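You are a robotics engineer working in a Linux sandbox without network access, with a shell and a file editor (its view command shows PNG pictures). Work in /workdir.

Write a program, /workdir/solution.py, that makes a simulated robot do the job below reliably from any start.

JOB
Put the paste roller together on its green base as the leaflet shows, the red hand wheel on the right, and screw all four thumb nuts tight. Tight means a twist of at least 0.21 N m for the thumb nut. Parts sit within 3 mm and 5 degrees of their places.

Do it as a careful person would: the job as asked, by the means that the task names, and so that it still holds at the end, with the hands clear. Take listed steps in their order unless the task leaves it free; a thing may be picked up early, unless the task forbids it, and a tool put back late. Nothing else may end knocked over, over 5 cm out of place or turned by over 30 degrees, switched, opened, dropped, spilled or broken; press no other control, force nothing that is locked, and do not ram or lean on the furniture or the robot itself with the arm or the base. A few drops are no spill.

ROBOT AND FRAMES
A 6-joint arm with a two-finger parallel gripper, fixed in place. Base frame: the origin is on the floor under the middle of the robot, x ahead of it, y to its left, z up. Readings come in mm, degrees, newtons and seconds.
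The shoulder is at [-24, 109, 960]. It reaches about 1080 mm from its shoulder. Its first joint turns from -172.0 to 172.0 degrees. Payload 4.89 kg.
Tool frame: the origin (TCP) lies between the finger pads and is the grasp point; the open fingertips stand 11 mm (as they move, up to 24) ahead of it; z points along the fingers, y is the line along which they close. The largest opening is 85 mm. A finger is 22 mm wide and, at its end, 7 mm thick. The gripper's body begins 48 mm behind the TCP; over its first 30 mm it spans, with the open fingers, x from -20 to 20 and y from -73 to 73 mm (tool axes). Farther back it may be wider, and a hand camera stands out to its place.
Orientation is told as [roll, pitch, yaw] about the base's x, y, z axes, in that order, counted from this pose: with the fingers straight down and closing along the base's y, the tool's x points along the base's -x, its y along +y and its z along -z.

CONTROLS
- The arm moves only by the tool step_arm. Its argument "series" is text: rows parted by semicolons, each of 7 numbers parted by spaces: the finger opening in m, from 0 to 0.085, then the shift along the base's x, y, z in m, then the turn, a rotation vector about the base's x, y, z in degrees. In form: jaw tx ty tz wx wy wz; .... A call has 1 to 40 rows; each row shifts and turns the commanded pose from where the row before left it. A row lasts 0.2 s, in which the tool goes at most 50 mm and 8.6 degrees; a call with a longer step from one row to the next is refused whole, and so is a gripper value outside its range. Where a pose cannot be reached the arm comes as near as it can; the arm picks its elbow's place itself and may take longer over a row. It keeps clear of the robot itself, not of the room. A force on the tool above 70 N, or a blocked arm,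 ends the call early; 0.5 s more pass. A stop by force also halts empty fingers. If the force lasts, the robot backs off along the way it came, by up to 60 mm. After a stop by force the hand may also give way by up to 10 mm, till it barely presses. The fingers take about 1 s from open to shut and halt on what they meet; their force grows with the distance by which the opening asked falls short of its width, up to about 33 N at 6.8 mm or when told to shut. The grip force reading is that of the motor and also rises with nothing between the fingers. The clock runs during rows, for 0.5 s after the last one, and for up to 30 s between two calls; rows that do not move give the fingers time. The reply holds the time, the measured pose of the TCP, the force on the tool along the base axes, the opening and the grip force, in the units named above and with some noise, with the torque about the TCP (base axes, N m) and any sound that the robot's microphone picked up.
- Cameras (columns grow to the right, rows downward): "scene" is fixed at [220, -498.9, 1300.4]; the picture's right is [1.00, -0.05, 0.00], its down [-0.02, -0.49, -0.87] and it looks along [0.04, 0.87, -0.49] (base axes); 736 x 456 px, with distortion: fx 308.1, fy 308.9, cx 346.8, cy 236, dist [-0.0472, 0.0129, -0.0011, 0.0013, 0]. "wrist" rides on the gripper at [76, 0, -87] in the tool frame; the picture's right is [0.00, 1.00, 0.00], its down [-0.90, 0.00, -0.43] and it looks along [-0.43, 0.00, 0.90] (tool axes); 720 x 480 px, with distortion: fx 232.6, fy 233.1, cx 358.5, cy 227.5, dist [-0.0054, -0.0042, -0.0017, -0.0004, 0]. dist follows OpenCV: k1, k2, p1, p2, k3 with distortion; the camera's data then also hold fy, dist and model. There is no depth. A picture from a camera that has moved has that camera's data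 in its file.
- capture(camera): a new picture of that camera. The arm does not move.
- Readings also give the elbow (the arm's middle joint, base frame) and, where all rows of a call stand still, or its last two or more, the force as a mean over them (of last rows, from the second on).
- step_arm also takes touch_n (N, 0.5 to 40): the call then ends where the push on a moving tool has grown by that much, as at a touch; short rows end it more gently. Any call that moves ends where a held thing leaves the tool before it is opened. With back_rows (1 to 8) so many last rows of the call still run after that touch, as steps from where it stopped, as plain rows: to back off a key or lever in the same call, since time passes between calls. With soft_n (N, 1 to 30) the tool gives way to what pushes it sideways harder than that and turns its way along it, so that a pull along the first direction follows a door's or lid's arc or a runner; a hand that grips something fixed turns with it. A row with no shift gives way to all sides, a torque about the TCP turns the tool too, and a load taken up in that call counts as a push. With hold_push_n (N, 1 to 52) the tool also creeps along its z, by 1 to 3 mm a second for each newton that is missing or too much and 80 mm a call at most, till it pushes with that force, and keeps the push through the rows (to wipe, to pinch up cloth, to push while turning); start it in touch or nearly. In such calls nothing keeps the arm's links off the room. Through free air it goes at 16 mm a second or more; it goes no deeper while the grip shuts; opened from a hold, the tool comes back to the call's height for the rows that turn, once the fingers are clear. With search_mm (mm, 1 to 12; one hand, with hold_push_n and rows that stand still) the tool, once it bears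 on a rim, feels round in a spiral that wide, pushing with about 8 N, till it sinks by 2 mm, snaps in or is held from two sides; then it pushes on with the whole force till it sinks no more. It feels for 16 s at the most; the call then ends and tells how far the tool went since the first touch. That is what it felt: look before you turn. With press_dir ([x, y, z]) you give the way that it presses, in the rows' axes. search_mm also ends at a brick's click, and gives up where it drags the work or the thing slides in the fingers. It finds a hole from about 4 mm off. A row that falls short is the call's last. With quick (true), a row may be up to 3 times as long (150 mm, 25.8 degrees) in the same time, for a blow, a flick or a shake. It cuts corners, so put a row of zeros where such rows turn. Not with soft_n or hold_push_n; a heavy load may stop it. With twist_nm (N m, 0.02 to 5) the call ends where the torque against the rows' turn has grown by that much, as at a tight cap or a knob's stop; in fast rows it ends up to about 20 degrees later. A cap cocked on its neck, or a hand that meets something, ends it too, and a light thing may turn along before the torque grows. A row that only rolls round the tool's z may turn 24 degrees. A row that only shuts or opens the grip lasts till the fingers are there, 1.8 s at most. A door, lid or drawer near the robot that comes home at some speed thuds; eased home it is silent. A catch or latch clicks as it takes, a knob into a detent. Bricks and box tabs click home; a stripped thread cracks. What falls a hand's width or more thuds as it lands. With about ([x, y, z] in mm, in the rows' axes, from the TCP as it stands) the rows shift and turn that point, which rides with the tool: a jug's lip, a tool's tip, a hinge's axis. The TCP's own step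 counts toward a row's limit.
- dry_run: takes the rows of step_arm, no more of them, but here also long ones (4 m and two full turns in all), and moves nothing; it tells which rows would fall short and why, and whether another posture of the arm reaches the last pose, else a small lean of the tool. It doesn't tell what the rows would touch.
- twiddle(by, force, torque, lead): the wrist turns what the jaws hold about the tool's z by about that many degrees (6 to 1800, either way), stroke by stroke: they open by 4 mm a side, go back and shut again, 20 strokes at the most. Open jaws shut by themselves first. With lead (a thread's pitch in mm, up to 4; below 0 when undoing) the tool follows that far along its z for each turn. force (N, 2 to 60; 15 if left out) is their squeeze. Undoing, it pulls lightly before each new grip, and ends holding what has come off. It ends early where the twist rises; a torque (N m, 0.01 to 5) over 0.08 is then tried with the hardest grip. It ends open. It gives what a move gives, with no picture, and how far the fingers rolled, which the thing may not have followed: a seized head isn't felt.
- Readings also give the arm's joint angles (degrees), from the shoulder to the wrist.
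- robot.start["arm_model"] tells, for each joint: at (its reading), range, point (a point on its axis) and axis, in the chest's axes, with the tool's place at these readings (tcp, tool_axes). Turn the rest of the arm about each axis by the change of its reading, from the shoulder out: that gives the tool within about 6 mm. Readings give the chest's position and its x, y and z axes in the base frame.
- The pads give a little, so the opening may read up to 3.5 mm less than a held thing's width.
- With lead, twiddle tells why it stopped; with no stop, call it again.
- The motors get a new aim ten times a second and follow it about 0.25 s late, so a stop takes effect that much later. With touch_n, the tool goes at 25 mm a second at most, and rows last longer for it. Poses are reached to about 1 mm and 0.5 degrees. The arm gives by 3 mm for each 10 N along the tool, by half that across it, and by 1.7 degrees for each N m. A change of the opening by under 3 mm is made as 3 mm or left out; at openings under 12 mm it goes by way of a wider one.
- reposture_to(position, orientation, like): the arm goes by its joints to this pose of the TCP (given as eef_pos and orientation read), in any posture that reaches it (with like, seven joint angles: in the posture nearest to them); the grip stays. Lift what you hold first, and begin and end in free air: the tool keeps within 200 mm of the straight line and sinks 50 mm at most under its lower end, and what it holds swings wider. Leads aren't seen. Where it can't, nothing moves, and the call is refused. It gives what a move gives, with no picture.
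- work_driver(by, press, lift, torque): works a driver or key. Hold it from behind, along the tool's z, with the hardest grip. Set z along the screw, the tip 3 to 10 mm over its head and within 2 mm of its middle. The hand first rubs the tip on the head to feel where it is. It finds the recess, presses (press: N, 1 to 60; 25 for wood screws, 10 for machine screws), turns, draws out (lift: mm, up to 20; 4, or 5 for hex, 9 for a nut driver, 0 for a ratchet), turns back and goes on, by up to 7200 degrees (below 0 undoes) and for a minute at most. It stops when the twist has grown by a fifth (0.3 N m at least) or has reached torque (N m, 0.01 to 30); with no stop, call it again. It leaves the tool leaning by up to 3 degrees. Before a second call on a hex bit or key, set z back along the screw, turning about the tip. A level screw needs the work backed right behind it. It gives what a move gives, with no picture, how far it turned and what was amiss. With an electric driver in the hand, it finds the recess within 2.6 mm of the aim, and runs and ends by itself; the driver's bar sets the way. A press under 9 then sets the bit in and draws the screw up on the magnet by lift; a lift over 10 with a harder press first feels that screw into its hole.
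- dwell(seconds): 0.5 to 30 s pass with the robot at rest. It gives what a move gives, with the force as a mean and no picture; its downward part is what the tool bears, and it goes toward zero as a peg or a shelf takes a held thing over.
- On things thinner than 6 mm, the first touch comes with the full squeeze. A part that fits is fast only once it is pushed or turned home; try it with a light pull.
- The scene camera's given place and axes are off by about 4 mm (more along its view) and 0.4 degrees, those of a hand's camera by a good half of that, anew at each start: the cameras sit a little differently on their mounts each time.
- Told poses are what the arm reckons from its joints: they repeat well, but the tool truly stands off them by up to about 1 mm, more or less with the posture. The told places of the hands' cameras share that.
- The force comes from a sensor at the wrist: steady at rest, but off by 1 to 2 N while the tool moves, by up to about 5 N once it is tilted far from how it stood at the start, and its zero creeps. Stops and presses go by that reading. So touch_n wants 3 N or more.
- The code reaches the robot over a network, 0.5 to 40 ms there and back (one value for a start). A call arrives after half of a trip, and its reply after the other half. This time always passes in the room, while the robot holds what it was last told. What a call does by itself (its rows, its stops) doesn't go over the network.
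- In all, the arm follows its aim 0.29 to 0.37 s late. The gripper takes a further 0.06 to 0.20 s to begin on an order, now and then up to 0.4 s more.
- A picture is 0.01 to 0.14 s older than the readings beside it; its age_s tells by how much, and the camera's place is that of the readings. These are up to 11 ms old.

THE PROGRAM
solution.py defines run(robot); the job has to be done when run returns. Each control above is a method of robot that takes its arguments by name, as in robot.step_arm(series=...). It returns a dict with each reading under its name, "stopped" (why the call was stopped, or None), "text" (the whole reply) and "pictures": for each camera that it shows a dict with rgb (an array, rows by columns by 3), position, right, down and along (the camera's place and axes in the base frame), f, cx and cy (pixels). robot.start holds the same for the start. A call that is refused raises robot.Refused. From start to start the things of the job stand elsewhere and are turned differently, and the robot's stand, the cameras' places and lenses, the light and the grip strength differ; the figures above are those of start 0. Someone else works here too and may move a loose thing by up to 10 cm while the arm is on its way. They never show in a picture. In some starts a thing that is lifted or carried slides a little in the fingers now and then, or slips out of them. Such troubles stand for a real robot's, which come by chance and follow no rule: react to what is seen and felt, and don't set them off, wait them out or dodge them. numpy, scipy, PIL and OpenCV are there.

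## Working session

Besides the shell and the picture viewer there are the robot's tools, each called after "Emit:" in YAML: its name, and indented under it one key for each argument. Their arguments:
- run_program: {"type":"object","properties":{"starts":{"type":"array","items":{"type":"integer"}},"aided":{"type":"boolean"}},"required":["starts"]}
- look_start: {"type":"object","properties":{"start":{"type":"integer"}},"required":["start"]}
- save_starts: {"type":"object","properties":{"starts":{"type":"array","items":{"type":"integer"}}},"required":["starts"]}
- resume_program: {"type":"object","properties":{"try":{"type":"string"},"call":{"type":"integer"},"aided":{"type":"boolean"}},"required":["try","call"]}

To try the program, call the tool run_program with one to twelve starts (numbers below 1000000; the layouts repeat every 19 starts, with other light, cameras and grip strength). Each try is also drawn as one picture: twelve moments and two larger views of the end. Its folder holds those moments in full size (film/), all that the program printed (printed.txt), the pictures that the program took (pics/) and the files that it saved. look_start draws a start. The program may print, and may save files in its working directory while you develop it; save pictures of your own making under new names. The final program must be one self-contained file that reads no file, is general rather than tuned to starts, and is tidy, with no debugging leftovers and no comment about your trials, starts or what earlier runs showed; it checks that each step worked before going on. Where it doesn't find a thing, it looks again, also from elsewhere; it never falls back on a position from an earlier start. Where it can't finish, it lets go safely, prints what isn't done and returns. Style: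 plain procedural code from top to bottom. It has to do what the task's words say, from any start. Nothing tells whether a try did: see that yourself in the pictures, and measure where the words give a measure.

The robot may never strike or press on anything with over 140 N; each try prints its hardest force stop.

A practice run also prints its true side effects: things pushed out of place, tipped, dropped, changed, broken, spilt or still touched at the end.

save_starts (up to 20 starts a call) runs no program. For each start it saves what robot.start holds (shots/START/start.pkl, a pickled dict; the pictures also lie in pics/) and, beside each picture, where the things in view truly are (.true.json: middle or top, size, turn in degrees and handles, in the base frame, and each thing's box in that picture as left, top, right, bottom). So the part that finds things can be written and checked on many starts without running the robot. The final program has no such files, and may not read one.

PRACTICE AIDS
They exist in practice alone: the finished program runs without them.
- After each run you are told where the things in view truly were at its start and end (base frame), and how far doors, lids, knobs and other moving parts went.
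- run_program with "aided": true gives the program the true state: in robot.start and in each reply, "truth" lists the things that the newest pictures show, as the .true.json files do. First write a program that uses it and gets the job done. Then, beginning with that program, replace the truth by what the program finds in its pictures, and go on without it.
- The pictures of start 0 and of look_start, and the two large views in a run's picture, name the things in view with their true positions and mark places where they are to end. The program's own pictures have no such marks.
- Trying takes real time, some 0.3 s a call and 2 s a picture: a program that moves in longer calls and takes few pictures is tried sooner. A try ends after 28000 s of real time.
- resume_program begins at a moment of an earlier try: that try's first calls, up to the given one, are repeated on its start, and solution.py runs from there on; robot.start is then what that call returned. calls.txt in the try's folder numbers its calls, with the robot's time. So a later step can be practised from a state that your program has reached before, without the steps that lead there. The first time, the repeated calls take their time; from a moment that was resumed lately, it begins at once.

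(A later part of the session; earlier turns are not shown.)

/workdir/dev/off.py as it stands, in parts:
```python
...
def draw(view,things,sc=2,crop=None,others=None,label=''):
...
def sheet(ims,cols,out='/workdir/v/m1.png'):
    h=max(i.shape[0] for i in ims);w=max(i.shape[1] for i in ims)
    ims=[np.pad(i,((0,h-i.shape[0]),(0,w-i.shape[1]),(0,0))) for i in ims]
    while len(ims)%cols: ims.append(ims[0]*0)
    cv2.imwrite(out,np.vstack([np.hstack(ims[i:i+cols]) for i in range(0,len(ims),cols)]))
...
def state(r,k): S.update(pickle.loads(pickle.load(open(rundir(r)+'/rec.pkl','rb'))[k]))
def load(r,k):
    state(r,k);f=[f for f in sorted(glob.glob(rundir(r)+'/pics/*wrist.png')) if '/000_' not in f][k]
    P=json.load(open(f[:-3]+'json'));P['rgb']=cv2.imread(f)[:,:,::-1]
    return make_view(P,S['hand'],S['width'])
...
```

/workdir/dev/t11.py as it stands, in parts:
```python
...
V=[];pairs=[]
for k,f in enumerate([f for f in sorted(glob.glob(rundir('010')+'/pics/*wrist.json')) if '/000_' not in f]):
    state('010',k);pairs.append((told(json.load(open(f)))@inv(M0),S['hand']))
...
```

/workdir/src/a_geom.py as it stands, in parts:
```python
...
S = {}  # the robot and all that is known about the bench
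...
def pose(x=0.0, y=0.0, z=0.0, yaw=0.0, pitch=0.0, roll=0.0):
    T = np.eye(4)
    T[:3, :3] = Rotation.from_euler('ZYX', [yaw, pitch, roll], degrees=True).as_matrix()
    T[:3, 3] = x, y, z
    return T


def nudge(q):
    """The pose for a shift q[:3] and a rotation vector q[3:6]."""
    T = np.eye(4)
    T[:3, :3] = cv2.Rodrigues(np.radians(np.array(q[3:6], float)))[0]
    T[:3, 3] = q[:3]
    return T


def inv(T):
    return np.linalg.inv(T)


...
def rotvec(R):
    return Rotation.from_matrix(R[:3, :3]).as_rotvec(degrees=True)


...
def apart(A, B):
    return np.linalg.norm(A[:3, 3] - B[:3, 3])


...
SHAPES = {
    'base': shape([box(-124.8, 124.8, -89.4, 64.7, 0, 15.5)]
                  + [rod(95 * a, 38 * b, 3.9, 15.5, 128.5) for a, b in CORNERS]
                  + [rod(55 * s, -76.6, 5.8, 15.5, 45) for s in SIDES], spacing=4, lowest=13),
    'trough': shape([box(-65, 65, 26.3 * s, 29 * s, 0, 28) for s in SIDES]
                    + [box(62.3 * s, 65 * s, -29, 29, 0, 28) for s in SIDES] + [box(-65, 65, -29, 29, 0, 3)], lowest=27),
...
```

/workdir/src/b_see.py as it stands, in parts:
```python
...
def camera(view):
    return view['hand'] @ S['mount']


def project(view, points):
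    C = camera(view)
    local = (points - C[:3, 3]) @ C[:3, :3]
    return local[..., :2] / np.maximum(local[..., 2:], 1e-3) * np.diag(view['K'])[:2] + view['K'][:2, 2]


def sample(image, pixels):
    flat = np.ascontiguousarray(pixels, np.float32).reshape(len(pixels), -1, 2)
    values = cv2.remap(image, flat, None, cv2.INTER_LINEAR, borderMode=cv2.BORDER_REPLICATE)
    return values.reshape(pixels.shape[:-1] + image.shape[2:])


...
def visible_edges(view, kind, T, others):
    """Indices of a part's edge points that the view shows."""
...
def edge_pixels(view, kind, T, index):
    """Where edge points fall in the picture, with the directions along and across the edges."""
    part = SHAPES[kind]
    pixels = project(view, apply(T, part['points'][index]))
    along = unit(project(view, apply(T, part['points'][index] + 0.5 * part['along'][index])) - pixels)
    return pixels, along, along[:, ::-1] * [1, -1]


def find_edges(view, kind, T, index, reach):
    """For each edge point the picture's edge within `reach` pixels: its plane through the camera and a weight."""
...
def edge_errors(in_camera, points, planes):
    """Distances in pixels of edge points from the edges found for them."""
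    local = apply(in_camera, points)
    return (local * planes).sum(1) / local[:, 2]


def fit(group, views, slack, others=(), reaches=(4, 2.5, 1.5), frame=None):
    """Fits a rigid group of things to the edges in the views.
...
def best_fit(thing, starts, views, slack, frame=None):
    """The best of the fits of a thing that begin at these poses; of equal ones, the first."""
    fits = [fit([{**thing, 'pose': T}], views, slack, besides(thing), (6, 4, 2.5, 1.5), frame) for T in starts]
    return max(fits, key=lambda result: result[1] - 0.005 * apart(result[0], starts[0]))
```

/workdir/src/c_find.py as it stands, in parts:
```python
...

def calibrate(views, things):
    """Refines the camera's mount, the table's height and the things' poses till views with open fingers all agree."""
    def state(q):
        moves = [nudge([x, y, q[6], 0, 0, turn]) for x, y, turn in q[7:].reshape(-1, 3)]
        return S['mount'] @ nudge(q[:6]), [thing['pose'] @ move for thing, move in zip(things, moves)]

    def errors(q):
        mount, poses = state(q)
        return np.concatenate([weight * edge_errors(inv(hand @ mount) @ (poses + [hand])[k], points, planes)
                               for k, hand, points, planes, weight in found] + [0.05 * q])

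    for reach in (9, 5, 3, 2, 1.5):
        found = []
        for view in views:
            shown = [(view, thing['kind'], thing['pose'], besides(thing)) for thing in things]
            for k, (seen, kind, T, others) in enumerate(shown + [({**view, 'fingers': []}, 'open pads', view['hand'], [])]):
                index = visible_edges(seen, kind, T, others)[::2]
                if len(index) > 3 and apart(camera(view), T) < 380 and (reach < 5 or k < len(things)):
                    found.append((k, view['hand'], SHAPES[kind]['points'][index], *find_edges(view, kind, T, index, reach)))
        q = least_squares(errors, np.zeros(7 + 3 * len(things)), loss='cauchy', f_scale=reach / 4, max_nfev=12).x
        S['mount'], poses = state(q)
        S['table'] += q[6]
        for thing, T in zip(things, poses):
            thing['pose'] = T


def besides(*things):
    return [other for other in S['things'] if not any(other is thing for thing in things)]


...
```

```bash
cd /workdir && grep -n "STEP cheek" runs/019_start33/log.txt | head -3; awk '/STEP cheek/{n++} n==2||n==3' runs/019_start33/log.txt | cut -c1-220 | head -50
```

```text
49:STEP cheek 0.0 [ 0.    0.   78.23] [ 0. -0.  0.] 22 34
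81:STEP cheek 13.22 [-0.93  0.   79.1 ] [ 0. -5.  0.] 22 34
106:STEP cheek 17.72 [ 0.    0.   78.23] [180.  -0.   0.] 22 34
STEP cheek 13.22 [-0.93  0.   79.1 ] [ 0. -5.  0.] 22 34
  .55 157.7 [1010.9, -157.3, 869.9] [-14.4, -5.9, 77.5] F [-0.2, -0.8, 0.6] T [0.1, 0.01, 0.02] w 33.7 0.0
  .pic 19
refit cheek [0.08 0.74 0.01] [ 0.  -0.   0.2] 0.79 236
  .57 160.7 [1010.7, -156.5, 819.8] [-12.3, -5.8, 77.8] F [-0.2, -0.6, 0.7] T [0.09, 0.02, 0.03] w 33.7 0.0
  .58 162.3 [1010.4, -156.6, 821.3] [-12.2, -5.8, 77.8] F [-1.8, -0.2, 3.7] T [0.08, 0.16, 0.03] w 22.0 30.4
grip 22.0 30.4
  .pic 20
TRUE new ('side cheek', 1018.0, -158.0, 782.0, 167.0, 12) rel [306.8  164.22  41.58]
held [ 0.12 -0.1  -1.57] [12.01  0.88 -1.12] 0.36
BAD grip
  .60 164.1 [1010.1, -156.4, 819.5] [-12.2, -5.8, 77.8] F [0.4, -0.8, 0.7] T [0.1, 0.08, 0.04] w 33.7 0.3
AGAIN cheek
  .61 165.4 [1010.3, -156.7, 912.5] [-16.2, -5.9, 78.2] F [0.1, -1.1, 0.6] T [0.14, 0.08, 0.04] w 33.7 0.0
  .62 168.5 [883.7, -210.3, 930.5] [-0.5, 0.0, 30.0] F [0.0, -0.3, 0.1] T [0.05, 0.04, 0.0] w 85.1 0.2
  .pic 21
TRUE new ('side cheek', 1027.0, -160.0, 781.0, 167.0, 0) rel [308.2  173.33  40.58]
  .64 171.7 [884.2, -100.7, 930.6] [-0.4, 0.1, -30.0] F [-0.2, -0.1, -0.2] T [0.01, 0.0, 0.01] w 85.1 0.0
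  .pic 22
  .66 174.1 [839.1, -155.7, 930.9] [-0.4, -0.1, -0.3] F [0.1, -0.1, -0.1] T [0.01, 0.04, -0.01] w 85.1 0.0
  .pic 23
MARK locate cheek call 67
locate cheek 0.85 [1027.41 -159.95  740.36] [76.5  0.  -0. ] 0.85 [1028.86 -160.15  740.66] [76.56 -0.11 -1.38]
found cheek [1027.41 -159.95  781.36] [-103.5   -0.     0. ] 0.85
MARK cheek call 67
STEP cheek 17.72 [ 0.    0.   78.23] [180.  -0.   0.] 22 34
  .68 197.3 [1027.2, -160.0, 869.4] [-18.6, -1.6, 76.8] F [0.0, -0.7, 0.9] T [0.11, 0.09, 0.05] w 34.0 0.1
  .pic 24
refit cheek [-0.07  0.62  0.01] [ 0.   -0.    0.38] 0.85 228
  .70 200.3 [1026.4, -159.5, 819.5] [-17.3, -1.6, 77.3] F [-0.6, -0.6, 1.0] T [0.11, 0.09, 0.05] w 34.4 0.3
  .71 201.9 [1026.7, -159.5, 819.9] [-17.3, -1.4, 77.3] F [-2.1, -0.2, 3.3] T [0.17, 0.15, 0.04] w 22.0 28.9
grip 22.0 28.9
  .pic 25
TRUE new ('side cheek', 1038.0, -162.0, 782.0, 167.0, 17) rel [309.47 184.44  41.58]
held [ 0.33  0.03 -1.43] [17.3   1.41 -0.14] 0.32
BAD grip
  .73 203.3 [1026.8, -159.4, 818.7] [-17.3, -1.4, 77.3] F [-0.2, -0.7, 0.4] T [0.1, 0.04, 0.03] w 33.7 0.5
AGAIN cheek
  .74 204.6 [1026.4, -159.5, 915.3] [-20.4, -1.5, 77.4] F [-0.1, -1.2, 0.6] T [0.16, 0.05, 0.06] w 33.7 0.0
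  .75 207.7 [884.1, -214.2, 930.9] [-0.2, 0.0, 29.8] F [0.2, 0.0, -0.2] T [0.01, 0.05, 0.02] w 85.1 0.0
  .pic 26
TRUE new ('side cheek', 1050.0, -165.0, 781.0, 167.0, 0) rel [311.67 196.61  40.58]
  .77 210.9 [884.0, -104.5, 930.9] [-0.5, 0.0, -30.1] F [0.0, -0.2, -0.1] T [0.0, 0.0, 0.01] w 85.1 0.0
  .pic 27
  .79 213.3 [838.6, -159.1, 930.8] [-0.2, -0.2, 0.1] F [-0.1, -0.1, -0.4] T [0.0, 0.01, 0.0] w 85.1 0.1
  .pic 28
MARK locate cheek call 80
locate cheek 0.83 [1050.06 -165.05  740.54] [76.95  0.   -0.  ] 0.85 [1051.16 -165.21  740.89] [76.83 -0.12 -1.07]
  .81 232.4 [843.7, -309.4, 930.9] [-0.2, -0.2, 0.1] F [-0.2, -0.1, 0.5] T [-0.01, -0.02, 0.02] w 85.1 0.1
  .pic 29
```

```bash
cd /workdir; cd dev; cat off.py; python - <<'P'
import pickle,glob,numpy as np
np.set_printoptions(precision=2,suppress=True)
for d in sorted(glob.glob('/workdir/runs/01[89]*')):
    s=pickle.loads(pickle.load(open(d+'/rec.pkl','rb'))[-1])
    print(d[-12:],round(s['table'],2),s['mount'][:3,3],[t['kind'] for t in s['things']].count('carton'),[t['kind'] for t in s['things']].count('leaflet'))
P
cd ..; grep -E "^down|^STEP|^seated|^assembly" runs/019_start22/log.txt | cut -c1-100 | head -40
```

```text
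"""offline helpers: loads src/*.py into this namespace"""
import glob,pickle,os,time,sys
exec(compile(''.join(open(f).read() for f in sorted(glob.glob('/workdir/src/*.py'))),'SRC','exec'))
np.set_printoptions(precision=2,suppress=True,linewidth=170)
TRUTH=pickle.load(open('/workdir/dev/all_truth.pkl','rb'))
NAMES={'paste roller base':'base','side cheek':'cheek','bearing block':'block','paste trough':'trough','paste drum':'drum','rubber roller':'roller','thumb nut':'nut'}
def true_things(i):
    out=[]
    for t in TRUTH[i%19]:
        k=NAMES.get(t['name'],t['name']);c=t['centre'];T=pose(c[0],c[1],c[2] if k in('drum','roller') else t['foot_top_z'][0],t['yaw'])
        T=T@{'base':pose(0,12.5),'cheek':pose(yaw=90),'bridge':pose(yaw=90),'drum':pose(-8.5),'nut':pose(yaw=18)}.get(k,np.eye(4))
        out.append({'kind':k,'pose':T})
    return out
def told(P):
    C=np.eye(4);C[:3,:3]=Rotation.from_matrix(np.c_[P['right'],P['down'],P['along']]).as_matrix();C[:3,3]=P['position'];return C
def eef(l): return pose(*l['eef_pos'],*l['orientation'][::-1])
_s=0.4305;_c=np.sqrt(1-_s*_s)
M0=np.eye(4);M0[:3,:3]=np.array([[0,1,0],[_c,0,_s],[_s,0,-_c]]).T;M0[:3,3]=[-75.7,0,87.9]
def survey_views(i,mode='eef'):
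    V=[]
    for r in pickle.load(open(f'/workdir/runs/008_start{i}/survey.pkl','rb')):
        P=r['pictures']['wrist'];H=told(P)@inv(M0)
        if mode=='eef': H=eef(r['last'])
        if mode=='mix': H[:3,3]=r['last']['eef_pos']
        V.append(make_view(P,H,85))
    return V
def draw(view,things,sc=2,crop=None,others=None,label=''):
    im=cv2.resize(np.clip(view['rgb'][:,:,::-1]*1.25,0,255).astype(np.uint8),None,fx=sc,fy=sc,interpolation=cv2.INTER_CUBIC)
    for t in things:
        idx=visible_edges(view,t['kind'],t['pose'],[o for o in (things if others is None else others) if o is not t])
        if not len(idx): continue
        px=project(view,apply(t['pose'],SHAPES[t['kind']]['points'][idx]));pl,w=find_edges(view,t['kind'],t['pose'],idx,1.5)
        e=edge_errors(inv(camera(view))@t['pose'],SHAPES[t['kind']]['points'][idx],pl)
        for p,ww,ee in zip(px,w,e): cv2.circle(im,tuple(np.round(((p+0.5)*sc-0.5)*8).astype(int)),8,(0,255,0) if ww>0.4 and abs(ee)<0.8 else (255,0,255),-1,cv2.LINE_AA,3)
    im=im[::-1,::-1]
    if crop: im=im[int(crop[1]*sc):int(crop[3]*sc),int(crop[0]*sc):int(crop[2]*sc)]
    return cv2.putText(im.copy(),label,(4,16),0,0.5,(0,255,255))
def sheet(ims,cols,out='/workdir/v/m1.png'):
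    h=max(i.shape[0] for i in ims);w=max(i.shape[1] for i in ims)
    ims=[np.pad(i,((0,h-i.shape[0]),(0,w-i.shape[1]),(0,0))) for i in ims]
    while len(ims)%cols: ims.append(ims[0]*0)
    cv2.imwrite(out,np.vstack([np.hstack(ims[i:i+cols]) for i in range(0,len(ims),cols)]))
SURV=(0,2,5,6,9,10,11,12,14,15,17,18)
def close7():
    V={}
    for f in [f for f in sorted(glob.glob('/workdir/runs/005_start7/*.pkl')) if not os.path.basename(f).startswith(('leaf','base_l','base_r','base_f'))]+sorted(glob.glob('/workdir/runs/006_start7/*.pkl')):
        P=pickle.load(open(f,'rb'))['pictures']['wrist'];V[os.path.basename(f)[:-4]]=make_view(P,told(P)@inv(M0),85)
    S['mount']=M0@nudge([2.01,-1.333,-4.335,0.14,-0.088,-0.053])
    return V
def survey(i):
    V=survey_views(i);S['mount'],d=pickle.load(open(f'/workdir/dev/cal_{i}_eef.pkl','rb'));TT=true_things(i)
    for t in TT: t['pose'][:3,3]+=d
    S['table']=740+d[2]
    return V,TT
import json
def rundir(r): return glob.glob('/workdir/runs/%s*'%r if '_' not in r else '/workdir/runs/%s_start%s'%tuple(r.split('_')))[0]
def state(r,k): S.update(pickle.loads(pickle.load(open(rundir(r)+'/rec.pkl','rb'))[k]))
def load(r,k):
    state(r,k);f=[f for f in sorted(glob.glob(rundir(r)+'/pics/*wrist.png')) if '/000_' not in f][k]
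    P=json.load(open(f[:-3]+'json'));P['rgb']=cv2.imread(f)[:,:,::-1]
    return make_view(P,S['hand'],S['width'])
def log(*a): print(*[round(float(x), 2) if isinstance(x, (float, np.floating)) else x for x in a], flush=True)
def mark(*a): pass
/018_start10 739.61 [-78.7    1.22  92.21] 1 1
/018_start11 740.3 [-77.56   0.98  89.02] 1 1
s/018_start3 739.39 [-77.77  -0.06  88.37] 1 1
s/018_start4 739.9 [-76.69   1.26  87.91] 1 1
s/018_start5 739.6 [-78.08  -1.16  89.1 ] 1 1
s/018_start6 740.12 [-76.54  -3.35  88.11] 1 1
s/018_start8 739.73 [-75.89   0.68  88.6 ] 1 1
s/018_start9 740.52 [-74.3   -0.43  87.82] 1 1
/019_start19 740.01 [-73.73   0.66  87.12] 1 1
/019_start21 739.8 [-74.85   2.1   85.78] 1 1
/019_start22 737.98 [-75.78   2.1   83.25] 1 1
/019_start24 739.15 [-73.98   0.18  88.01] 1 1
/019_start25 737.97 [-73.54   1.47  83.1 ] 1 1
/019_start29 739.75 [-74.63   0.01  88.16] 1 1
/019_start33 740.42 [-74.69   1.22  88.87] 1 1
/019_start35 739.06 [-74.45  -0.03  86.56] 1 1
STEP trough 1.7 [ 0.    0.   27.27] [ 0. -0.  0.] 58 70
assembly [-0.36 -0.1   0.99] [-0.    0.    0.03] 0.81
down [0.43 0.26 0.04] [-0.   -0.06 -0.19]
seated? trough [-0.86 -0.08 -0.24] [-0.06  0.02 -0.22] 0.94
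STEP cheek 0.0 [ 0.    0.   78.23] [ 0. -0.  0.] 22 34
assembly [-0.45  0.04 -0.05] [ 0.    0.   -0.02] 0.88
down [ 0.45 -0.14  0.28] [ 0.09 -0.08 -0.14]
seated? cheek [ 0.4  -0.86 -0.7 ] [-0.43 -0.7  -0.23] 0.87
STEP cheek 1.87 [15.93 -0.   79.1 ] [180.  -5.   0.] 22 34
assembly [-0.9   0.09  0.15] [-0.   -0.    0.03] 0.89
down [ 0.67 -0.14  0.07] [-0.02  0.04 -0.09]
seated? cheek [-0.3  -0.15 -0.79] [-0.18  0.45 -0.13] 0.97
STEP feed plate 1.01 [ 0.    0.   28.72] [ 0. -0.  0.] 56 68
assembly [-0.51  0.01  0.69] [-0.   -0.    0.02] 0.69
down [0.4  0.27 0.06] [ 0.1  -0.19 -0.1 ]
seated? feed plate [-0.38  0.05 -0.39] [-0.05  0.06 -0.22] 1.0
STEP scraper 1.0 [ 0.    0.   31.51] [ 0. -0.  0.] 6 18
assembly [ 0.2  -0.03 -0.06] [-0.   -0.   -0.17] 0.58
down [ 0.11 -0.23 49.34] [ 0.22 -0.02  0.17]
down [-0.29 -0.13  3.54] [-0.18  0.08 -0.23]
down [-0.19  0.07  3.54] [-0.18  0.08 -0.23]
seated? scraper [-0.84 -0.54 -0.55] [ 0.26 -0.19 -0.41] 0.99
STEP drum 1.23 [ 0.    0.   12.96] [ 0. -0.  0.] 44 56
assembly [ 0.2  -0.04 -0.07] [-0.   -0.   -0.18] 0.66
down [ 0.25  0.4  -0.89] [ 0.1  -0.1   0.25]
seated? drum [-0.18  0.5   0.3 ] [0.81 1.68 0.03] 0.79
STEP block 0.0 [ 0.    0.   36.67] [-90.  -0.   0.] 30 42
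assembly [ 0.57 -0.2   0.12] [-0.   -0.   -0.07] 0.73
down [-0.51  0.05  0.5 ] [ 0.2  -0.22  0.27]
seated? block [-0.21 -0.79  0.53] [-0.18 -0.22  0.55] 0.95
STEP block 1.94 [-0.   -4.9  38.71] [-90.  15.   0.] 30 42
assembly [0.14 0.11 0.21] [ 0.   -0.   -0.05] 0.77
down [-0.01 -0.13 -1.22] [ 0.07 -0.22  0.19]
seated? block [-0.43  0.1   1.16] [-0.22 -0.18  0.09] 0.96
STEP roller 1.07 [ 0.    0.   12.67] [ 0. -0.  0.] 30 42
assembly [ 0.32 -0.28  0.3 ] [-0.  -0.  -0.1] 0.66
down [0.56 0.32 0.56] [0.   0.02 0.13]
seated? roller [-0.19 -0.97  0.22] [ 0.28  0.27 -0.04] 0.66
STEP bridge 0.88 [ 0.    0.   26.73] [ 0. -0.  0.] 22 34
assembly [0.87 0.06 0.43] [ 0.   -0.   -0.06] 0.74
```

```bash
cd /workdir/dev; cat > t16.py <<'P'
from off import *
ims=[]
for r in ('019_22','019_25','019_19','019_35'):
    v=load(r,3);state(r,-1);v2={**v,'fingers':[]}
    th={'kind':'open pads','pose':v['hand']}
    for dz in (-3,-2,-1,0,1,2,3):
        T,s,n=fit([{**th,'pose':v['hand']@pose(z=dz)}],[v2],(2,2,2,.01,.01,.01),(),(1.5,1.5))
        print(r,dz,(inv(v['hand'])@T)[:3,3],round(s,2),n)
    print(S['width'])
    ims.append(draw(v2,[th],4,(230,120,490,260),label=r))
sheet(ims[:3],1)
P
python t16.py
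```

```text
019_22 -3 [-0.03 -0.01 -2.06] 0.75 258
019_22 -2 [-0.03  0.01 -1.82] 0.79 258
019_22 -1 [-0.04  0.01 -1.77] 0.81 258
019_22 0 [-0.03  0.01 -0.04] 0.66 258
019_22 1 [-0.02 -0.03  0.62] 0.62 258
019_22 2 [-0.04 -0.02  1.85] 0.59 258
019_22 3 [-0.04 -0.01  2.78] 0.55 258
84.8
019_25 -3 [-0.02 -0.02 -2.38] 0.57 258
019_25 -2 [ 0.01 -0.02 -1.68] 0.75 258
019_25 -1 [ 0.01 -0.02 -1.63] 0.76 258
019_25 0 [-0.01 -0.02 -0.09] 0.63 258
019_25 1 [ 0.01 -0.02  1.34] 0.56 258
019_25 2 [ 0.01 -0.02  1.7 ] 0.59 258
019_25 3 [-0.02 -0.02  3.35] 0.52 258
84.8
019_19 -3 [ 0.05 -0.02 -2.76] 0.52 258
019_19 -2 [ 0.02 -0.   -1.35] 0.56 258
019_19 -1 [ 0.03 -0.02 -0.61] 0.57 258
019_19 0 [ 0.03 -0.01  0.  ] 0.74 258
019_19 1 [ 0.01 -0.02  1.59] 0.63 258
019_19 2 [ 0.01 -0.01  1.7 ] 0.65 258
019_19 3 [ 0.04 -0.01  3.43] 0.57 258
84.7
019_35 -3 [ 0.   -0.01 -2.95] 0.56 258
019_35 -2 [-0.01 -0.01 -2.32] 0.58 258
019_35 -1 [ 0.   -0.02 -0.28] 0.73 258
019_35 0 [-0.01  0.   -0.02] 0.79 258
019_35 1 [-0.   -0.02  0.45] 0.66 258
019_35 2 [-0.01 -0.    1.9 ] 0.68 258
019_35 3 [-0.01 -0.01  3.34] 0.58 258
85.2
```

View /workdir/v/m1.png

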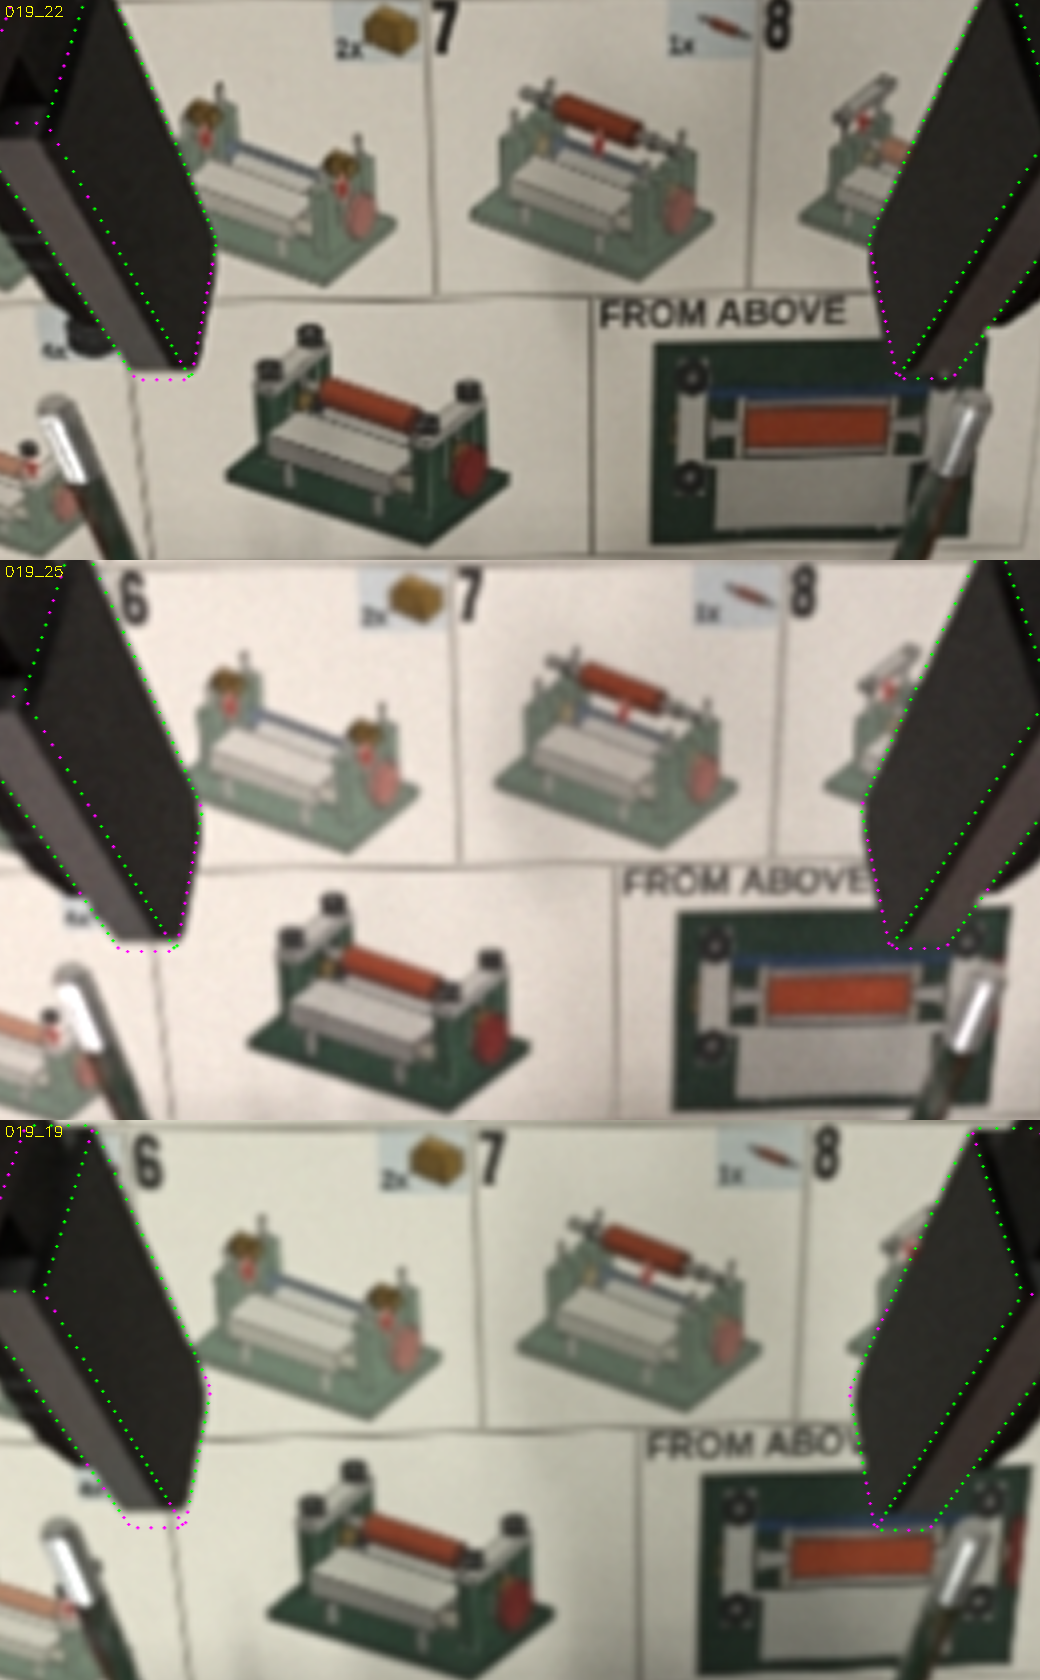

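```bash
cd /workdir/dev; cat > t16.py <<'P'
from off import *
for d in sorted(glob.glob('/workdir/runs/01[89]*')):
    r=os.path.basename(d).replace('start','')
    V=[load(r,k) for k in range(11)];state(r,-1)
    V=[{**v,'fingers':[],'hand':pose()} for v in V]
    P=json.load(open(sorted(glob.glob(d+'/pics/*wrist.json'))[0]))
    res=[]
    for dx,dz in itertools.product((-3,0,3),(-4,0,4)):
        T,s,n=fit([{'kind':'open pads','pose':pose(dx,0,dz)}],V[::2],(9,9,9,.01,.01,.01),(),(4,2.5,1.5,1.5))
        res.append((s,T))
    s,T=max(res,key=lambda e:e[0])
    T6,s6,n=fit([{'kind':'open pads','pose':T}],V,(9,9,9,2,2,2),(),(1.5,1.5))
    print(r,round(S['table'],1),T[:3,3],round(s,2),sum(e[0]>s-0.02 for e in res),'|',T6[:3,3],rotvec(T6),round(s6,2),round(P['f'],1),round(P['cx'],1),round(P['cy'],1))
P
python t16.py
```

```text
018_10 739.6 [ 0.01 -0.01  0.01] 0.71 2 | [-0.02  0.01  0.01] [-0.    0.05 -0.05] 0.73 232.6 358.5 227.5
018_11 740.3 [ 0.01  0.   -0.  ] 0.74 2 | [0.02 0.03 0.  ] [-0.03  0.   -0.11] 0.74 232.6 358.5 227.5
018_3 739.4 [ 0.01 -0.01 -0.02] 0.77 2 | [ 0.03  0.   -0.01] [ 0.01 -0.08 -0.02] 0.78 232.6 358.5 227.5
018_4 739.9 [-0.01 -0.01 -0.01] 0.65 2 | [-0.03  0.03 -0.01] [ 0.05  0.14 -0.09] 0.66 232.6 358.5 227.5
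018_5 739.6 [ 0.01 -0.    0.  ] 0.74 2 | [ 0.01 -0.01 -0.  ] [ 0.1  -0.    0.06] 0.74 232.6 358.5 227.5
018_6 740.1 [ 0.03 -0.01  0.01] 0.66 2 | [-0.02  0.01 -0.02] [ 0.02  0.12 -0.02] 0.68 232.6 358.5 227.5
018_8 739.7 [0.   0.01 0.01] 0.71 2 | [0.02 0.02 0.02] [ 0.   -0.04 -0.04] 0.72 232.6 358.5 227.5
018_9 740.5 [ 0.01 -0.01 -0.01] 0.71 2 | [ 0.02 -0.   -0.  ] [ 0.05 -0.05  0.01] 0.72 232.6 358.5 227.5
019_19 740.0 [-0.   -0.    0.01] 0.67 2 | [0.05 0.01 0.01] [ 0.04 -0.12 -0.01] 0.69 232.6 358.5 227.5
019_21 739.8 [ 0.01  0.   -0.05] 0.8 2 | [ 0.03  0.05 -0.02] [-0.03 -0.07 -0.14] 0.8 232.6 358.5 227.5
019_22 738.0 [ 0.01 -0.   -1.9 ] 0.77 2 | [ 0.02  0.07 -1.84] [-0.03 -0.07 -0.22] 0.77 232.6 358.5 227.5
019_24 739.2 [ 0.    0.   -0.03] 0.72 2 | [ 0.01  0.   -0.03] [ 0.04 -0.04  0.02] 0.73 232.6 358.5 227.5
019_25 738.0 [-0.   -0.02 -1.68] 0.69 2 | [ 0.01 -0.02 -1.67] [-0.04 -0.03 -0.03] 0.71 232.6 358.5 227.5
019_29 739.7 [-0. -0. -0.] 0.66 1 | [-0.02  0.01 -0.01] [0.06 0.11 0.  ] 0.68 232.6 358.5 227.5
019_33 740.4 [ 0.02 -0.   -0.02] 0.69 1 | [ 0.01 -0.01 -0.02] [0.09 0.04 0.05] 0.7 232.6 358.5 227.5
019_35 739.1 [ 0.01 -0.   -0.01] 0.73 2 | [ 0.04  0.01 -0.  ] [-0.01 -0.13 -0.03] 0.74 232.6 358.5 227.5
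```

```bash
cd /workdir/dev; cat > t16.py <<'P'
from off import *
ims=[]
for d in sorted(glob.glob('/workdir/runs/01[89]*')):
    r=os.path.basename(d).replace('start','')
    V=[load(r,k) for k in range(11)];state(r,-1)
    v={**V[0],'fingers':[],'hand':pose(),'rgb':np.median([u['rgb'] for u in V],0)}
    idx=visible_edges(v,'open pads',pose(),[]);P=SHAPES['open pads']
    pl,w=find_edges(v,'open pads',pose(),idx,6);e=edge_errors(inv(camera(v)),P['points'][idx],pl)
    keys=[tuple(np.round(P['n1'][i]+P['n2'][i]).astype(int))+(int(np.sign(P['points'][i][1])),) for i in idx]
    out={k:np.median([x for x,kk in zip(e,keys) if kk==k]) for k in sorted(set(keys))}
    if not ims: print(list(map(lambda k:tuple(map(int,k)),out)))
    print(r,round(S['table'],1),np.array(list(out.values())).round(1))
    ims.append(draw(v,[{'kind':'open pads','pose':pose()}],3,(200,100,520,240),label=r))
sheet([ims[k] for k in (2,8,9,10)],1)
P
python t16.py
```

```text
[(-1, -1, 0, -1), (-1, -1, 0, 1), (-1, 0, -1, -1), (-1, 0, -1, 1), (-1, 0, 1, -1), (-1, 0, 1, 1), (-1, 1, 0, -1), (-1, 1, 0, 1), (0, -1, -1, 1), (0, -1, 1, -1), (0, -1, 1, 1), (0, 1, -1, -1), (0, 1, 1, -1), (0, 1, 1, 1), (1, -1, 0, 1), (1, 0, 1, -1), (1, 0, 1, 1), (1, 1, 0, -1)]
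018_10 739.6 [ 0.1 -2.9 -1.7 -0.6 -0.  -0.4  2.8 -0.1 -0.3 -2.5 -0.1 -0.3  0.  -3.7 -0.  -0.4 -1.2 -0.1]
018_11 740.3 [ 0.  -2.9 -2.9  1.  -0.  -0.4  2.9 -0.  -0.1 -0.8 -0.1 -0.1  0.1 -3.2  0.1 -0.5 -0.1  0.1]
018_3 739.4 [ 0.1 -3.  -3.7 -1.7  0.1  0.   3.  -0.1 -0.2 -2.7  0.  -0.2  0.1 -2.6  0.  -0.1  0.1 -0. ]
018_4 739.9 [ 0.1 -2.7 -1.1 -4.   0.  -0.4  2.7  0.  -0.5 -2.  -0.1  0.   0.1 -2.9 -0.1 -0.6  0.   0. ]
018_5 739.6 [ 0.1 -2.9 -3.2  2.   0.2 -0.4  3.  -0.1 -0.1 -2.7 -0.2 -0.   0.1 -2.2 -0.  -0.4 -0.  -0.1]
018_6 740.1 [ 0.1 -2.6 -0.1 -3.8 -0.4 -0.5  2.9 -0.  -0.4 -0.9 -0.1 -0.1  0.  -1.2 -0.1 -0.4 -0.1  0.1]
018_8 739.7 [ 0.1 -3.  -3.2 -1.6  0.  -0.1  2.9 -0.1 -0.  -2.7 -0.1 -0.1  0.1 -2.9 -0.   0.   0.3  0. ]
018_9 740.5 [ 0.1 -2.9 -2.3 -3.7  0.2 -0.2  3.  -0.1 -0.1 -2.7  0.   0.   0.1 -2.3 -0.   0.1 -0.   0. ]
019_19 740.0 [ 0.  -2.8 -2.1 -3.6 -0.2 -0.1  2.9 -0.  -0.3 -1.9  0.  -0.1 -0.  -2.6 -0.1 -0.  -0.1  0. ]
019_21 739.8 [ 0.  -3.2 -3.4  0.5  0.4 -0.3  3.1 -0.   0.1 -1.3 -0.2 -0.6  0.2 -2.4  0.1 -0.1  1.3 -0.1]
019_22 738.0 [ 0.1 -3.2 -1.4 -2.1 -1.   4.1  3.2 -0.1  1.4 -3.3  0.4  1.1  0.1 -3.1  0.1 -2.9 -2.5  0. ]
019_24 739.2 [ 0.1 -3.  -3.4 -3.9  0.3 -0.1  3.  -0.1 -0.  -2.6 -0.1  0.   0.  -2.6 -0.  -0.1 -0.2 -0.1]
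019_25 738.0 [ 0.1 -2.9 -1.1 -1.9  3.8  3.9  3.  -0.   1.4 -3.2 -0.1  1.2 -0.  -2.5 -0.1 -0.1 -2.9  0.1]
019_29 739.7 [ 0.1 -2.8 -1.8 -0.5 -0.1 -0.3  3.  -0.  -0.1 -2.4  0.1 -0.2  0.1 -2.7 -0.1 -0.2 -0.3 -0.1]
019_33 740.4 [ 0.1 -2.8 -3.9 -3.3 -0.1 -0.1  2.7 -0.  -0.3 -2.3 -0.  -0.2  0.  -3.4 -0.1 -0.5 -0.1 -0. ]
019_35 739.1 [ 0.1 -2.9 -3.9 -2.9  0.1 -0.   3.  -0.1 -0.1 -2.1 -0.2 -0.   0.  -1.9  0.   0.1 -0.3 -0.1]
```

View /workdir/v/m1.png

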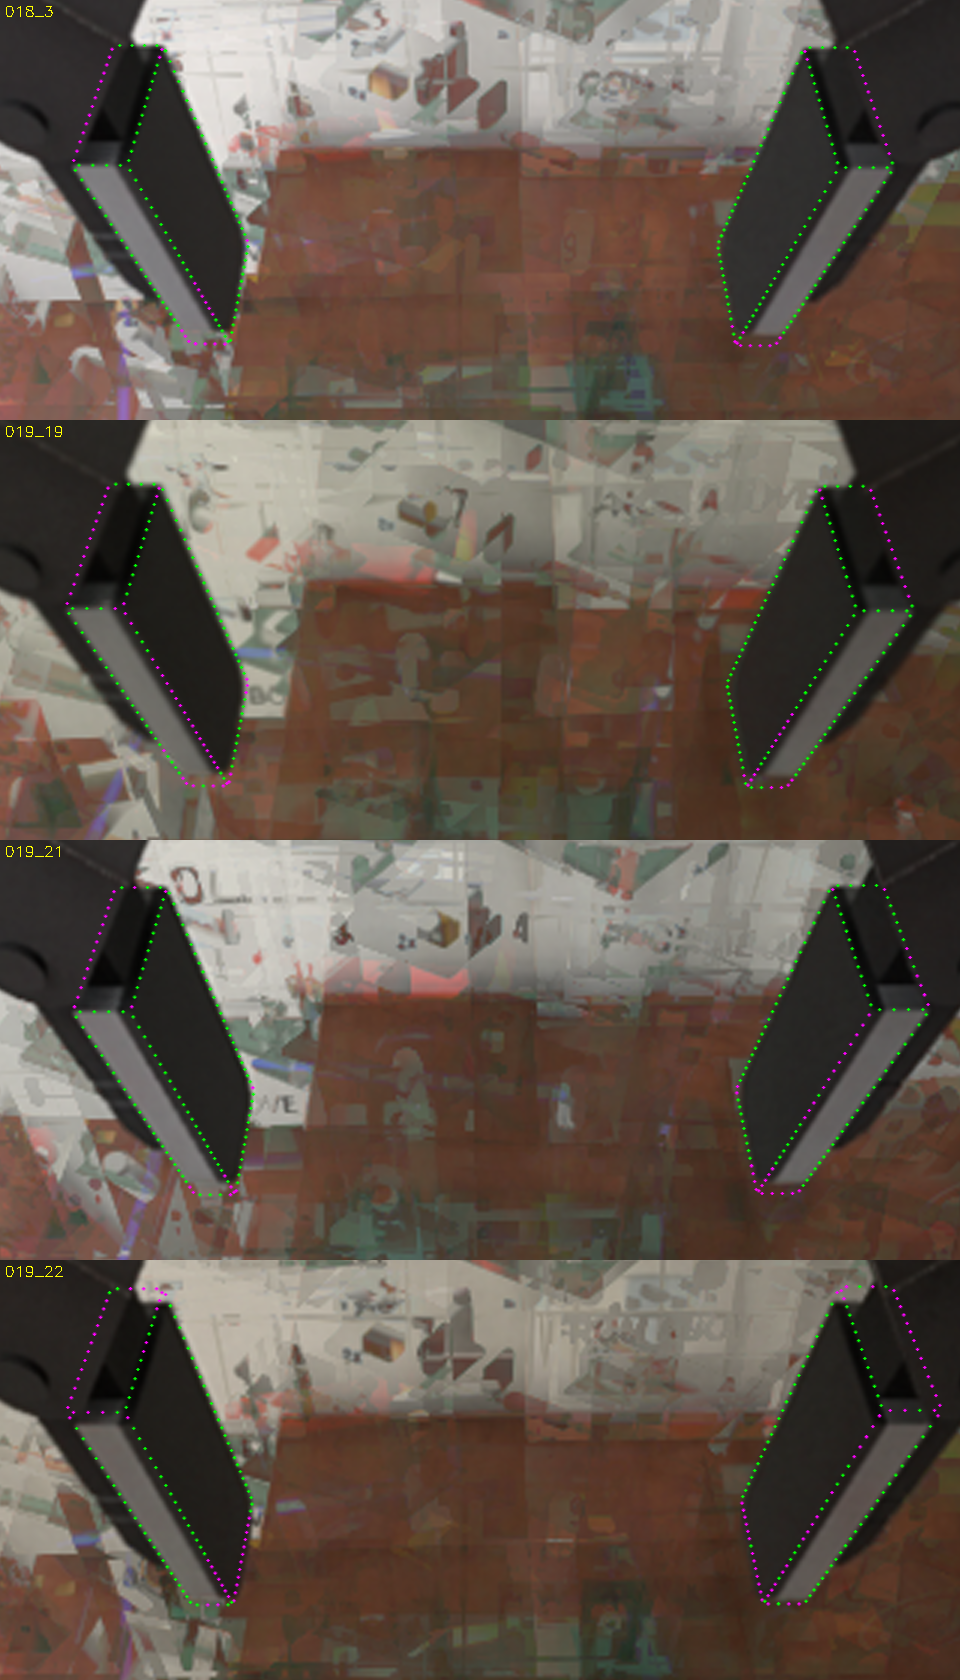

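```bash
cd /workdir/dev; cat > t17.py <<'P'
from off import *
import off
src=open('/workdir/src/c_find.py').read()
src=src[src.index('def calibrate'):src.index('def besides')]
for d in sorted(glob.glob('/workdir/runs/019*'))[int(sys.argv[1])::2]:
    r=os.path.basename(d).replace('start','')
    V=[load(r,k) for k in range(11)];state(r,0);m0=S['mount'].copy();state(r,1);b0=S['base']['pose'].copy()
    out=[]
    for lim in ('5','6','10'):
        exec(src.replace('reach < 5','reach < '+lim),off.__dict__)
        state(r,1);off.calibrate(V[:5],S['things']);out+=[round(S['table'],2),S['mount'][:3,3]]
    print(r,*out,flush=True)
P
python t17.py 0 > /tmp/a0 & python t17.py 1; wait; cat /tmp/a0
```

```text
019_21 739.59 [-74.82   1.98  85.73] 739.64 [-74.83   1.91  85.77] 739.65 [-74.83   1.91  85.77]
019_24 739.2 [-73.95   0.15  88.05] 739.22 [-73.95   0.15  88.05] 739.2 [-73.95   0.14  88.05]
019_29 739.75 [-74.63  -0.04  88.16] 739.76 [-74.63  -0.05  88.16] 739.76 [-74.63  -0.04  88.16]
019_35 739.11 [-74.43  -0.06  86.57] 739.11 [-74.43  -0.06  86.57] 739.11 [-74.43  -0.05  86.57]
019_19 739.99 [-73.71   0.58  87.17] 739.99 [-73.71   0.57  87.16] 739.99 [-73.71   0.58  87.16]
019_22 737.91 [-75.77   1.79  83.25] 739.54 [-75.74   1.81  85.06] 742.32 [-80.53  -2.86  87.42]
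019_25 737.9 [-73.51   1.2   83.1 ] 739.52 [-73.54   1.32  84.75] 739.53 [-73.54   1.35  84.76]
019_33 740.43 [-74.68   1.33  88.88] 740.42 [-74.68   1.34  88.89] 740.43 [-74.69   1.35  88.89]
```

```bash
cd /workdir && python - <<'P'
p='src/c_find.py'; s=open(p).read()
s=s.replace("    for reach in (9, 5, 3, 2, 1.5):\n        found = []","    for stage, reach in enumerate((9, 5, 3, 5.5, 3, 2, 1.5)):\n        found = []")
s=s.replace("(reach < 5 or k < len(things))","(stage > 2 or k < len(things))")
open(p,'w').write(s)
P
cd dev; cat > t17.py <<'P'
from off import *
rng=np.random.default_rng(1)
for d in sorted(glob.glob('/workdir/runs/01[89]*'))[int(sys.argv[1])::2]:
    r=os.path.basename(d).replace('start','')
    V=[load(r,k) for k in range(5)];state(r,-1);m1=S['mount'].copy()
    out=[]
    for k in range(6):
        state(r,1)
        if k: S['mount']=m1@nudge(rng.normal(size=6)*[2,2,3.5,.2,.2,.2])
        calibrate(V,S['things']);out+=[S['table']]
    print(r,np.array(out),flush=True)
P
export OMP_NUM_THREADS=1; python t17.py 0 > /tmp/a0 & python t17.py 1; wait; cat /tmp/a0
```

```text
018_11 [740.19 740.19 740.19 740.19 740.18 740.17]
018_4 [739.76 739.75 739.76 739.75 739.76 739.75]
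018_6 [740.1  740.12 740.1  740.11 740.11 740.11]
018_9 [740.46 740.46 740.45 740.46 740.46 740.46]
019_21 [739.64 738.87 739.64 739.64 739.64 739.65]
019_24 [739.2  739.2  739.19 739.21 739.2  739.19]
019_29 [739.74 739.75 739.75 739.74 739.75 739.73]
019_35 [739.1  739.1  739.1  739.11 739.11 739.1 ]
018_10 [739.6  736.27 739.6  739.61 739.6  739.61]
018_3 [739.4  749.79 739.39 739.38 739.38 739.39]
018_5 [739.65 739.64 739.65 739.65 739.65 739.64]
018_8 [739.74 739.74 739.74 739.74 739.75 739.75]
019_19 [739.98 739.99 739.99 739.99 739.99 739.99]
019_22 [739.54 739.54 739.55 739.53 739.54 739.54]
019_25 [737.9 737.9 737.9 737.9 737.9 737.9]
019_33 [740.43 740.43 740.45 740.43 740.43 740.43]
```

```bash
cd /workdir && python - <<'P'
p='src/c_find.py'; s=open(p).read()
a=s.index("    for stage, reach in enumerate((9, 5, 3, 5.5"); b=s.index("        q = least_squares(errors")
s=s[:a]+'''    pads = {**views[0], 'rgb': np.mean([view['rgb'] for view in views], 0), 'hand': pose(), 'fingers': []}
    starts = [pose(*shift) for shift in itertools.product((0, -3, 3, -6, 6), (0, -3, 3, -6, 6), (0, -3, 3, -6, 6, -9, 9))]
    S['mount'] = inv(best_fit({'kind': 'open pads'}, starts, [pads], (9, 9, 9, 0.01, 0.01, 0.01))[0]) @ S['mount']
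    for reach in (9, 6, 4, 3, 2, 1.5):
        index = visible_edges(pads, 'open pads', pose(), [])
        found = [(-1, pose(), SHAPES['open pads']['points'][index], *find_edges(pads, 'open pads', pose(), index, 1.5))] * 3
        for view, (k, thing) in itertools.product(views, enumerate(things)):
            kind, T = thing['kind'], thing['pose']
            index = visible_edges(view, kind, T, besides(thing))[::2]
            if len(index) > 3 and apart(camera(view), T) < 380:
                found.append((k, view['hand'], SHAPES[kind]['points'][index], *find_edges(view, kind, T, index, reach)))
'''+s[b:]
s=s.replace("(poses + [hand])[k]","(poses + [pose()])[k]")
open(p,'w').write(s)
P
cd dev; export OMP_NUM_THREADS=1; time (python t17.py 0 > /tmp/a0 & python t17.py 1; wait; cat /tmp/a0)
```

```text
018_11 [740.17 740.17 740.16 740.16 740.16 740.17]
018_4 [739.69 739.69 739.7  739.7  739.7  739.69]
018_6 [740.05 740.05 740.05 740.05 740.05 740.05]
018_9 [740.43 740.42 740.42 740.42 740.42 740.42]
019_21 [739.62 739.62 739.62 739.62 739.62 739.62]
019_24 [739.2  739.2  739.2  739.21 739.2  739.2 ]
019_29 [739.74 739.75 739.74 739.74 739.75 739.74]
019_35 [739.1 739.1 739.1 739.1 739.1 739.1]
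018_10 [739.57 739.59 739.59 739.58 739.58 739.59]
018_3 [739.4  739.38 739.37 739.4  739.37 739.39]
018_5 [739.63 739.62 739.63 739.62 739.62 739.62]
018_8 [739.73 739.73 739.72 739.73 739.72 739.73]
019_19 [739.96 739.96 739.97 739.97 739.97 739.97]
019_22 [739.54 739.54 739.52 739.54 739.54 739.53]
019_25 [739.48 739.46 739.48 739.46 739.47 732.85]
019_33 [740.43 740.42 740.42 740.42 740.43 740.42]
real	1m9.125s
user	2m16.812s
sys	0m0.199s
```

```bash
cd /workdir; cd dev; cat > t16.py <<'P'
from off import *
rng=np.random.default_rng(1)
Q=[rng.normal(size=6)*[2,2,3.5,.2,.2,.2] for _ in range(40)]
print(Q[34])
E=[]
for d in sorted(glob.glob('/workdir/runs/01[789]*')):
    r=os.path.basename(d).replace('start','')
    state(r,0);m0=S['mount'].copy();state(r,-1);D=inv(S['mount'])@m0;E.append(np.r_[D[:3,3],rotvec(D)])
print(np.std(E,0),np.abs(E).max(0))
r='019_25';V=[load(r,k) for k in range(5)];state(r,-1);m1=S['mount'].copy();state(r,1);S['mount']=m1@nudge(Q[34])
pads = {**V[0], 'rgb': np.mean([view['rgb'] for view in V], 0), 'hand': pose(), 'fingers': []}
F=[fit([{'kind':'open pads','pose':pose(*s)}],[pads],(9,9,9,.01,.01,.01),(),(6,4,2.5,1.5)) for s in itertools.product((0, -3, 3, -6, 6), (0, -3, 3, -6, 6), (0, -3, 3, -6, 6, -9, 9))]
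for T,s,n in sorted(F,key=lambda f:-f[1])[:60:4]: print(T[:3,3],round(s,2),(inv(T)@S['mount'])[:3,3])
P
python t16.py
```

```text
[-1.35 -0.05 -4.43  0.37 -0.19 -0.06]
[1.39 1.4  2.38 0.17 0.15 0.15] [3.12 2.36 5.3  0.4  0.42 0.31]
[-2.39 -1.65  8.76] 0.52 [-73.1    1.78  78.32]
[ 4.88 -1.85 -5.15] 0.47 [-80.37   1.98  92.23]
[ 4.88 -1.93 -7.11] 0.44 [-80.37   2.06  94.18]
[-3.42 -0.94  0.27] 0.43 [-72.08   1.07  86.8 ]
[-3.66 -2.21  2.71] 0.41 [-71.83   2.34  84.36]
[ 1.67  0.52 -1.88] 0.4 [-77.16  -0.39  88.96]
[ 1.11 -4.5  -2.16] 0.38 [-76.6    4.64  89.23]
[-6.97  0.41  6.28] 0.36 [-68.52  -0.28  80.8 ]
[-1.07 -2.58 -6.24] 0.35 [-74.42   2.71  93.32]
[ 4.87 -1.89 -3.62] 0.34 [-80.36   2.02  90.69]
[ 4.89 -1.9   0.93] 0.33 [-80.38   2.03  86.15]
[ 2.61 -5.11 -2.7 ] 0.33 [-78.11   5.24  89.77]
[ 1.27  0.74 -3.67] 0.32 [-76.76  -0.61  90.75]
[-3.92 -1.17 -6.15] 0.32 [-71.57   1.3   93.23]
[-3.84 -1.15 -6.13] 0.31 [-71.65   1.28  93.21]
```

```bash
cd /workdir && python - <<'P'
p='src/c_find.py'; s=open(p).read()
a=s.index("    pads = {**views[0]"); b=s.index("    for reach in (9, 6, 4, 3, 2, 1.5):")
s=s[:a]+'''    pads = {**views[0], 'rgb': np.mean([view['rgb'] for view in views], 0), 'hand': pose(), 'fingers': []}
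    S['mount'] = pose(*-pad_shift(pads)) @ S['mount']
'''+s[b:]
s=s.replace("def calibrate(views, things):",'''def pad_shift(view):
    """The shift at which the edges of the open pads show most strongly in a view taken in the hand's frame."""
    index = visible_edges(view, 'open pads', pose(), [])[::2]
    across = edge_pixels(view, 'open pads', pose(), index)[2]
    shifts = np.mgrid[-6:6:0.6, -6:6:0.6, -10:10:0.6].reshape(3, -1).T
    pixels = project(view, SHAPES['open pads']['points'][index] + shifts[:, None])
    contrast = np.linalg.norm(sample(view['rgb'], pixels + across) - sample(view['rgb'], pixels - across), axis=2)
    return shifts[np.sqrt(contrast).mean(1).argmax()]


def calibrate(views, things):''')
open(p,'w').write(s)
P
cd dev; export OMP_NUM_THREADS=1; time (python t17.py 0 > /tmp/a0 & python t17.py 1; wait; cat /tmp/a0)
```

```text
018_11 [740.16 740.17 740.17 740.16 740.16 740.16]
018_4 [739.72 739.7  739.72 739.69 739.7  739.69]
018_6 [740.05 740.06 740.05 740.05 740.05 740.04]
018_9 [740.42 740.42 740.43 740.42 740.42 740.42]
019_21 [739.62 739.63 739.62 739.62 739.62 739.62]
019_24 [739.21 739.21 739.2  739.21 739.2  739.2 ]
019_29 [739.75 739.75 739.75 739.75 739.74 739.75]
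019_35 [739.1  739.09 739.1  739.1  739.1  739.1 ]
018_10 [739.59 739.58 739.57 739.6  739.58 739.58]
018_3 [739.38 739.39 739.38 739.37 739.37 739.38]
018_5 [739.63 739.63 739.63 739.63 739.61 739.62]
018_8 [739.72 739.72 739.72 739.72 739.72 739.72]
019_19 [739.96 739.96 739.97 739.97 739.97 739.96]
019_22 [739.54 739.53 739.54 739.52 739.53 739.54]
019_25 [739.47 739.47 739.47 739.47 739.47 739.49]
019_33 [740.42 740.42 740.42 740.42 740.42 740.43]
real	0m17.648s
user	0m32.088s
sys	0m2.437s
```

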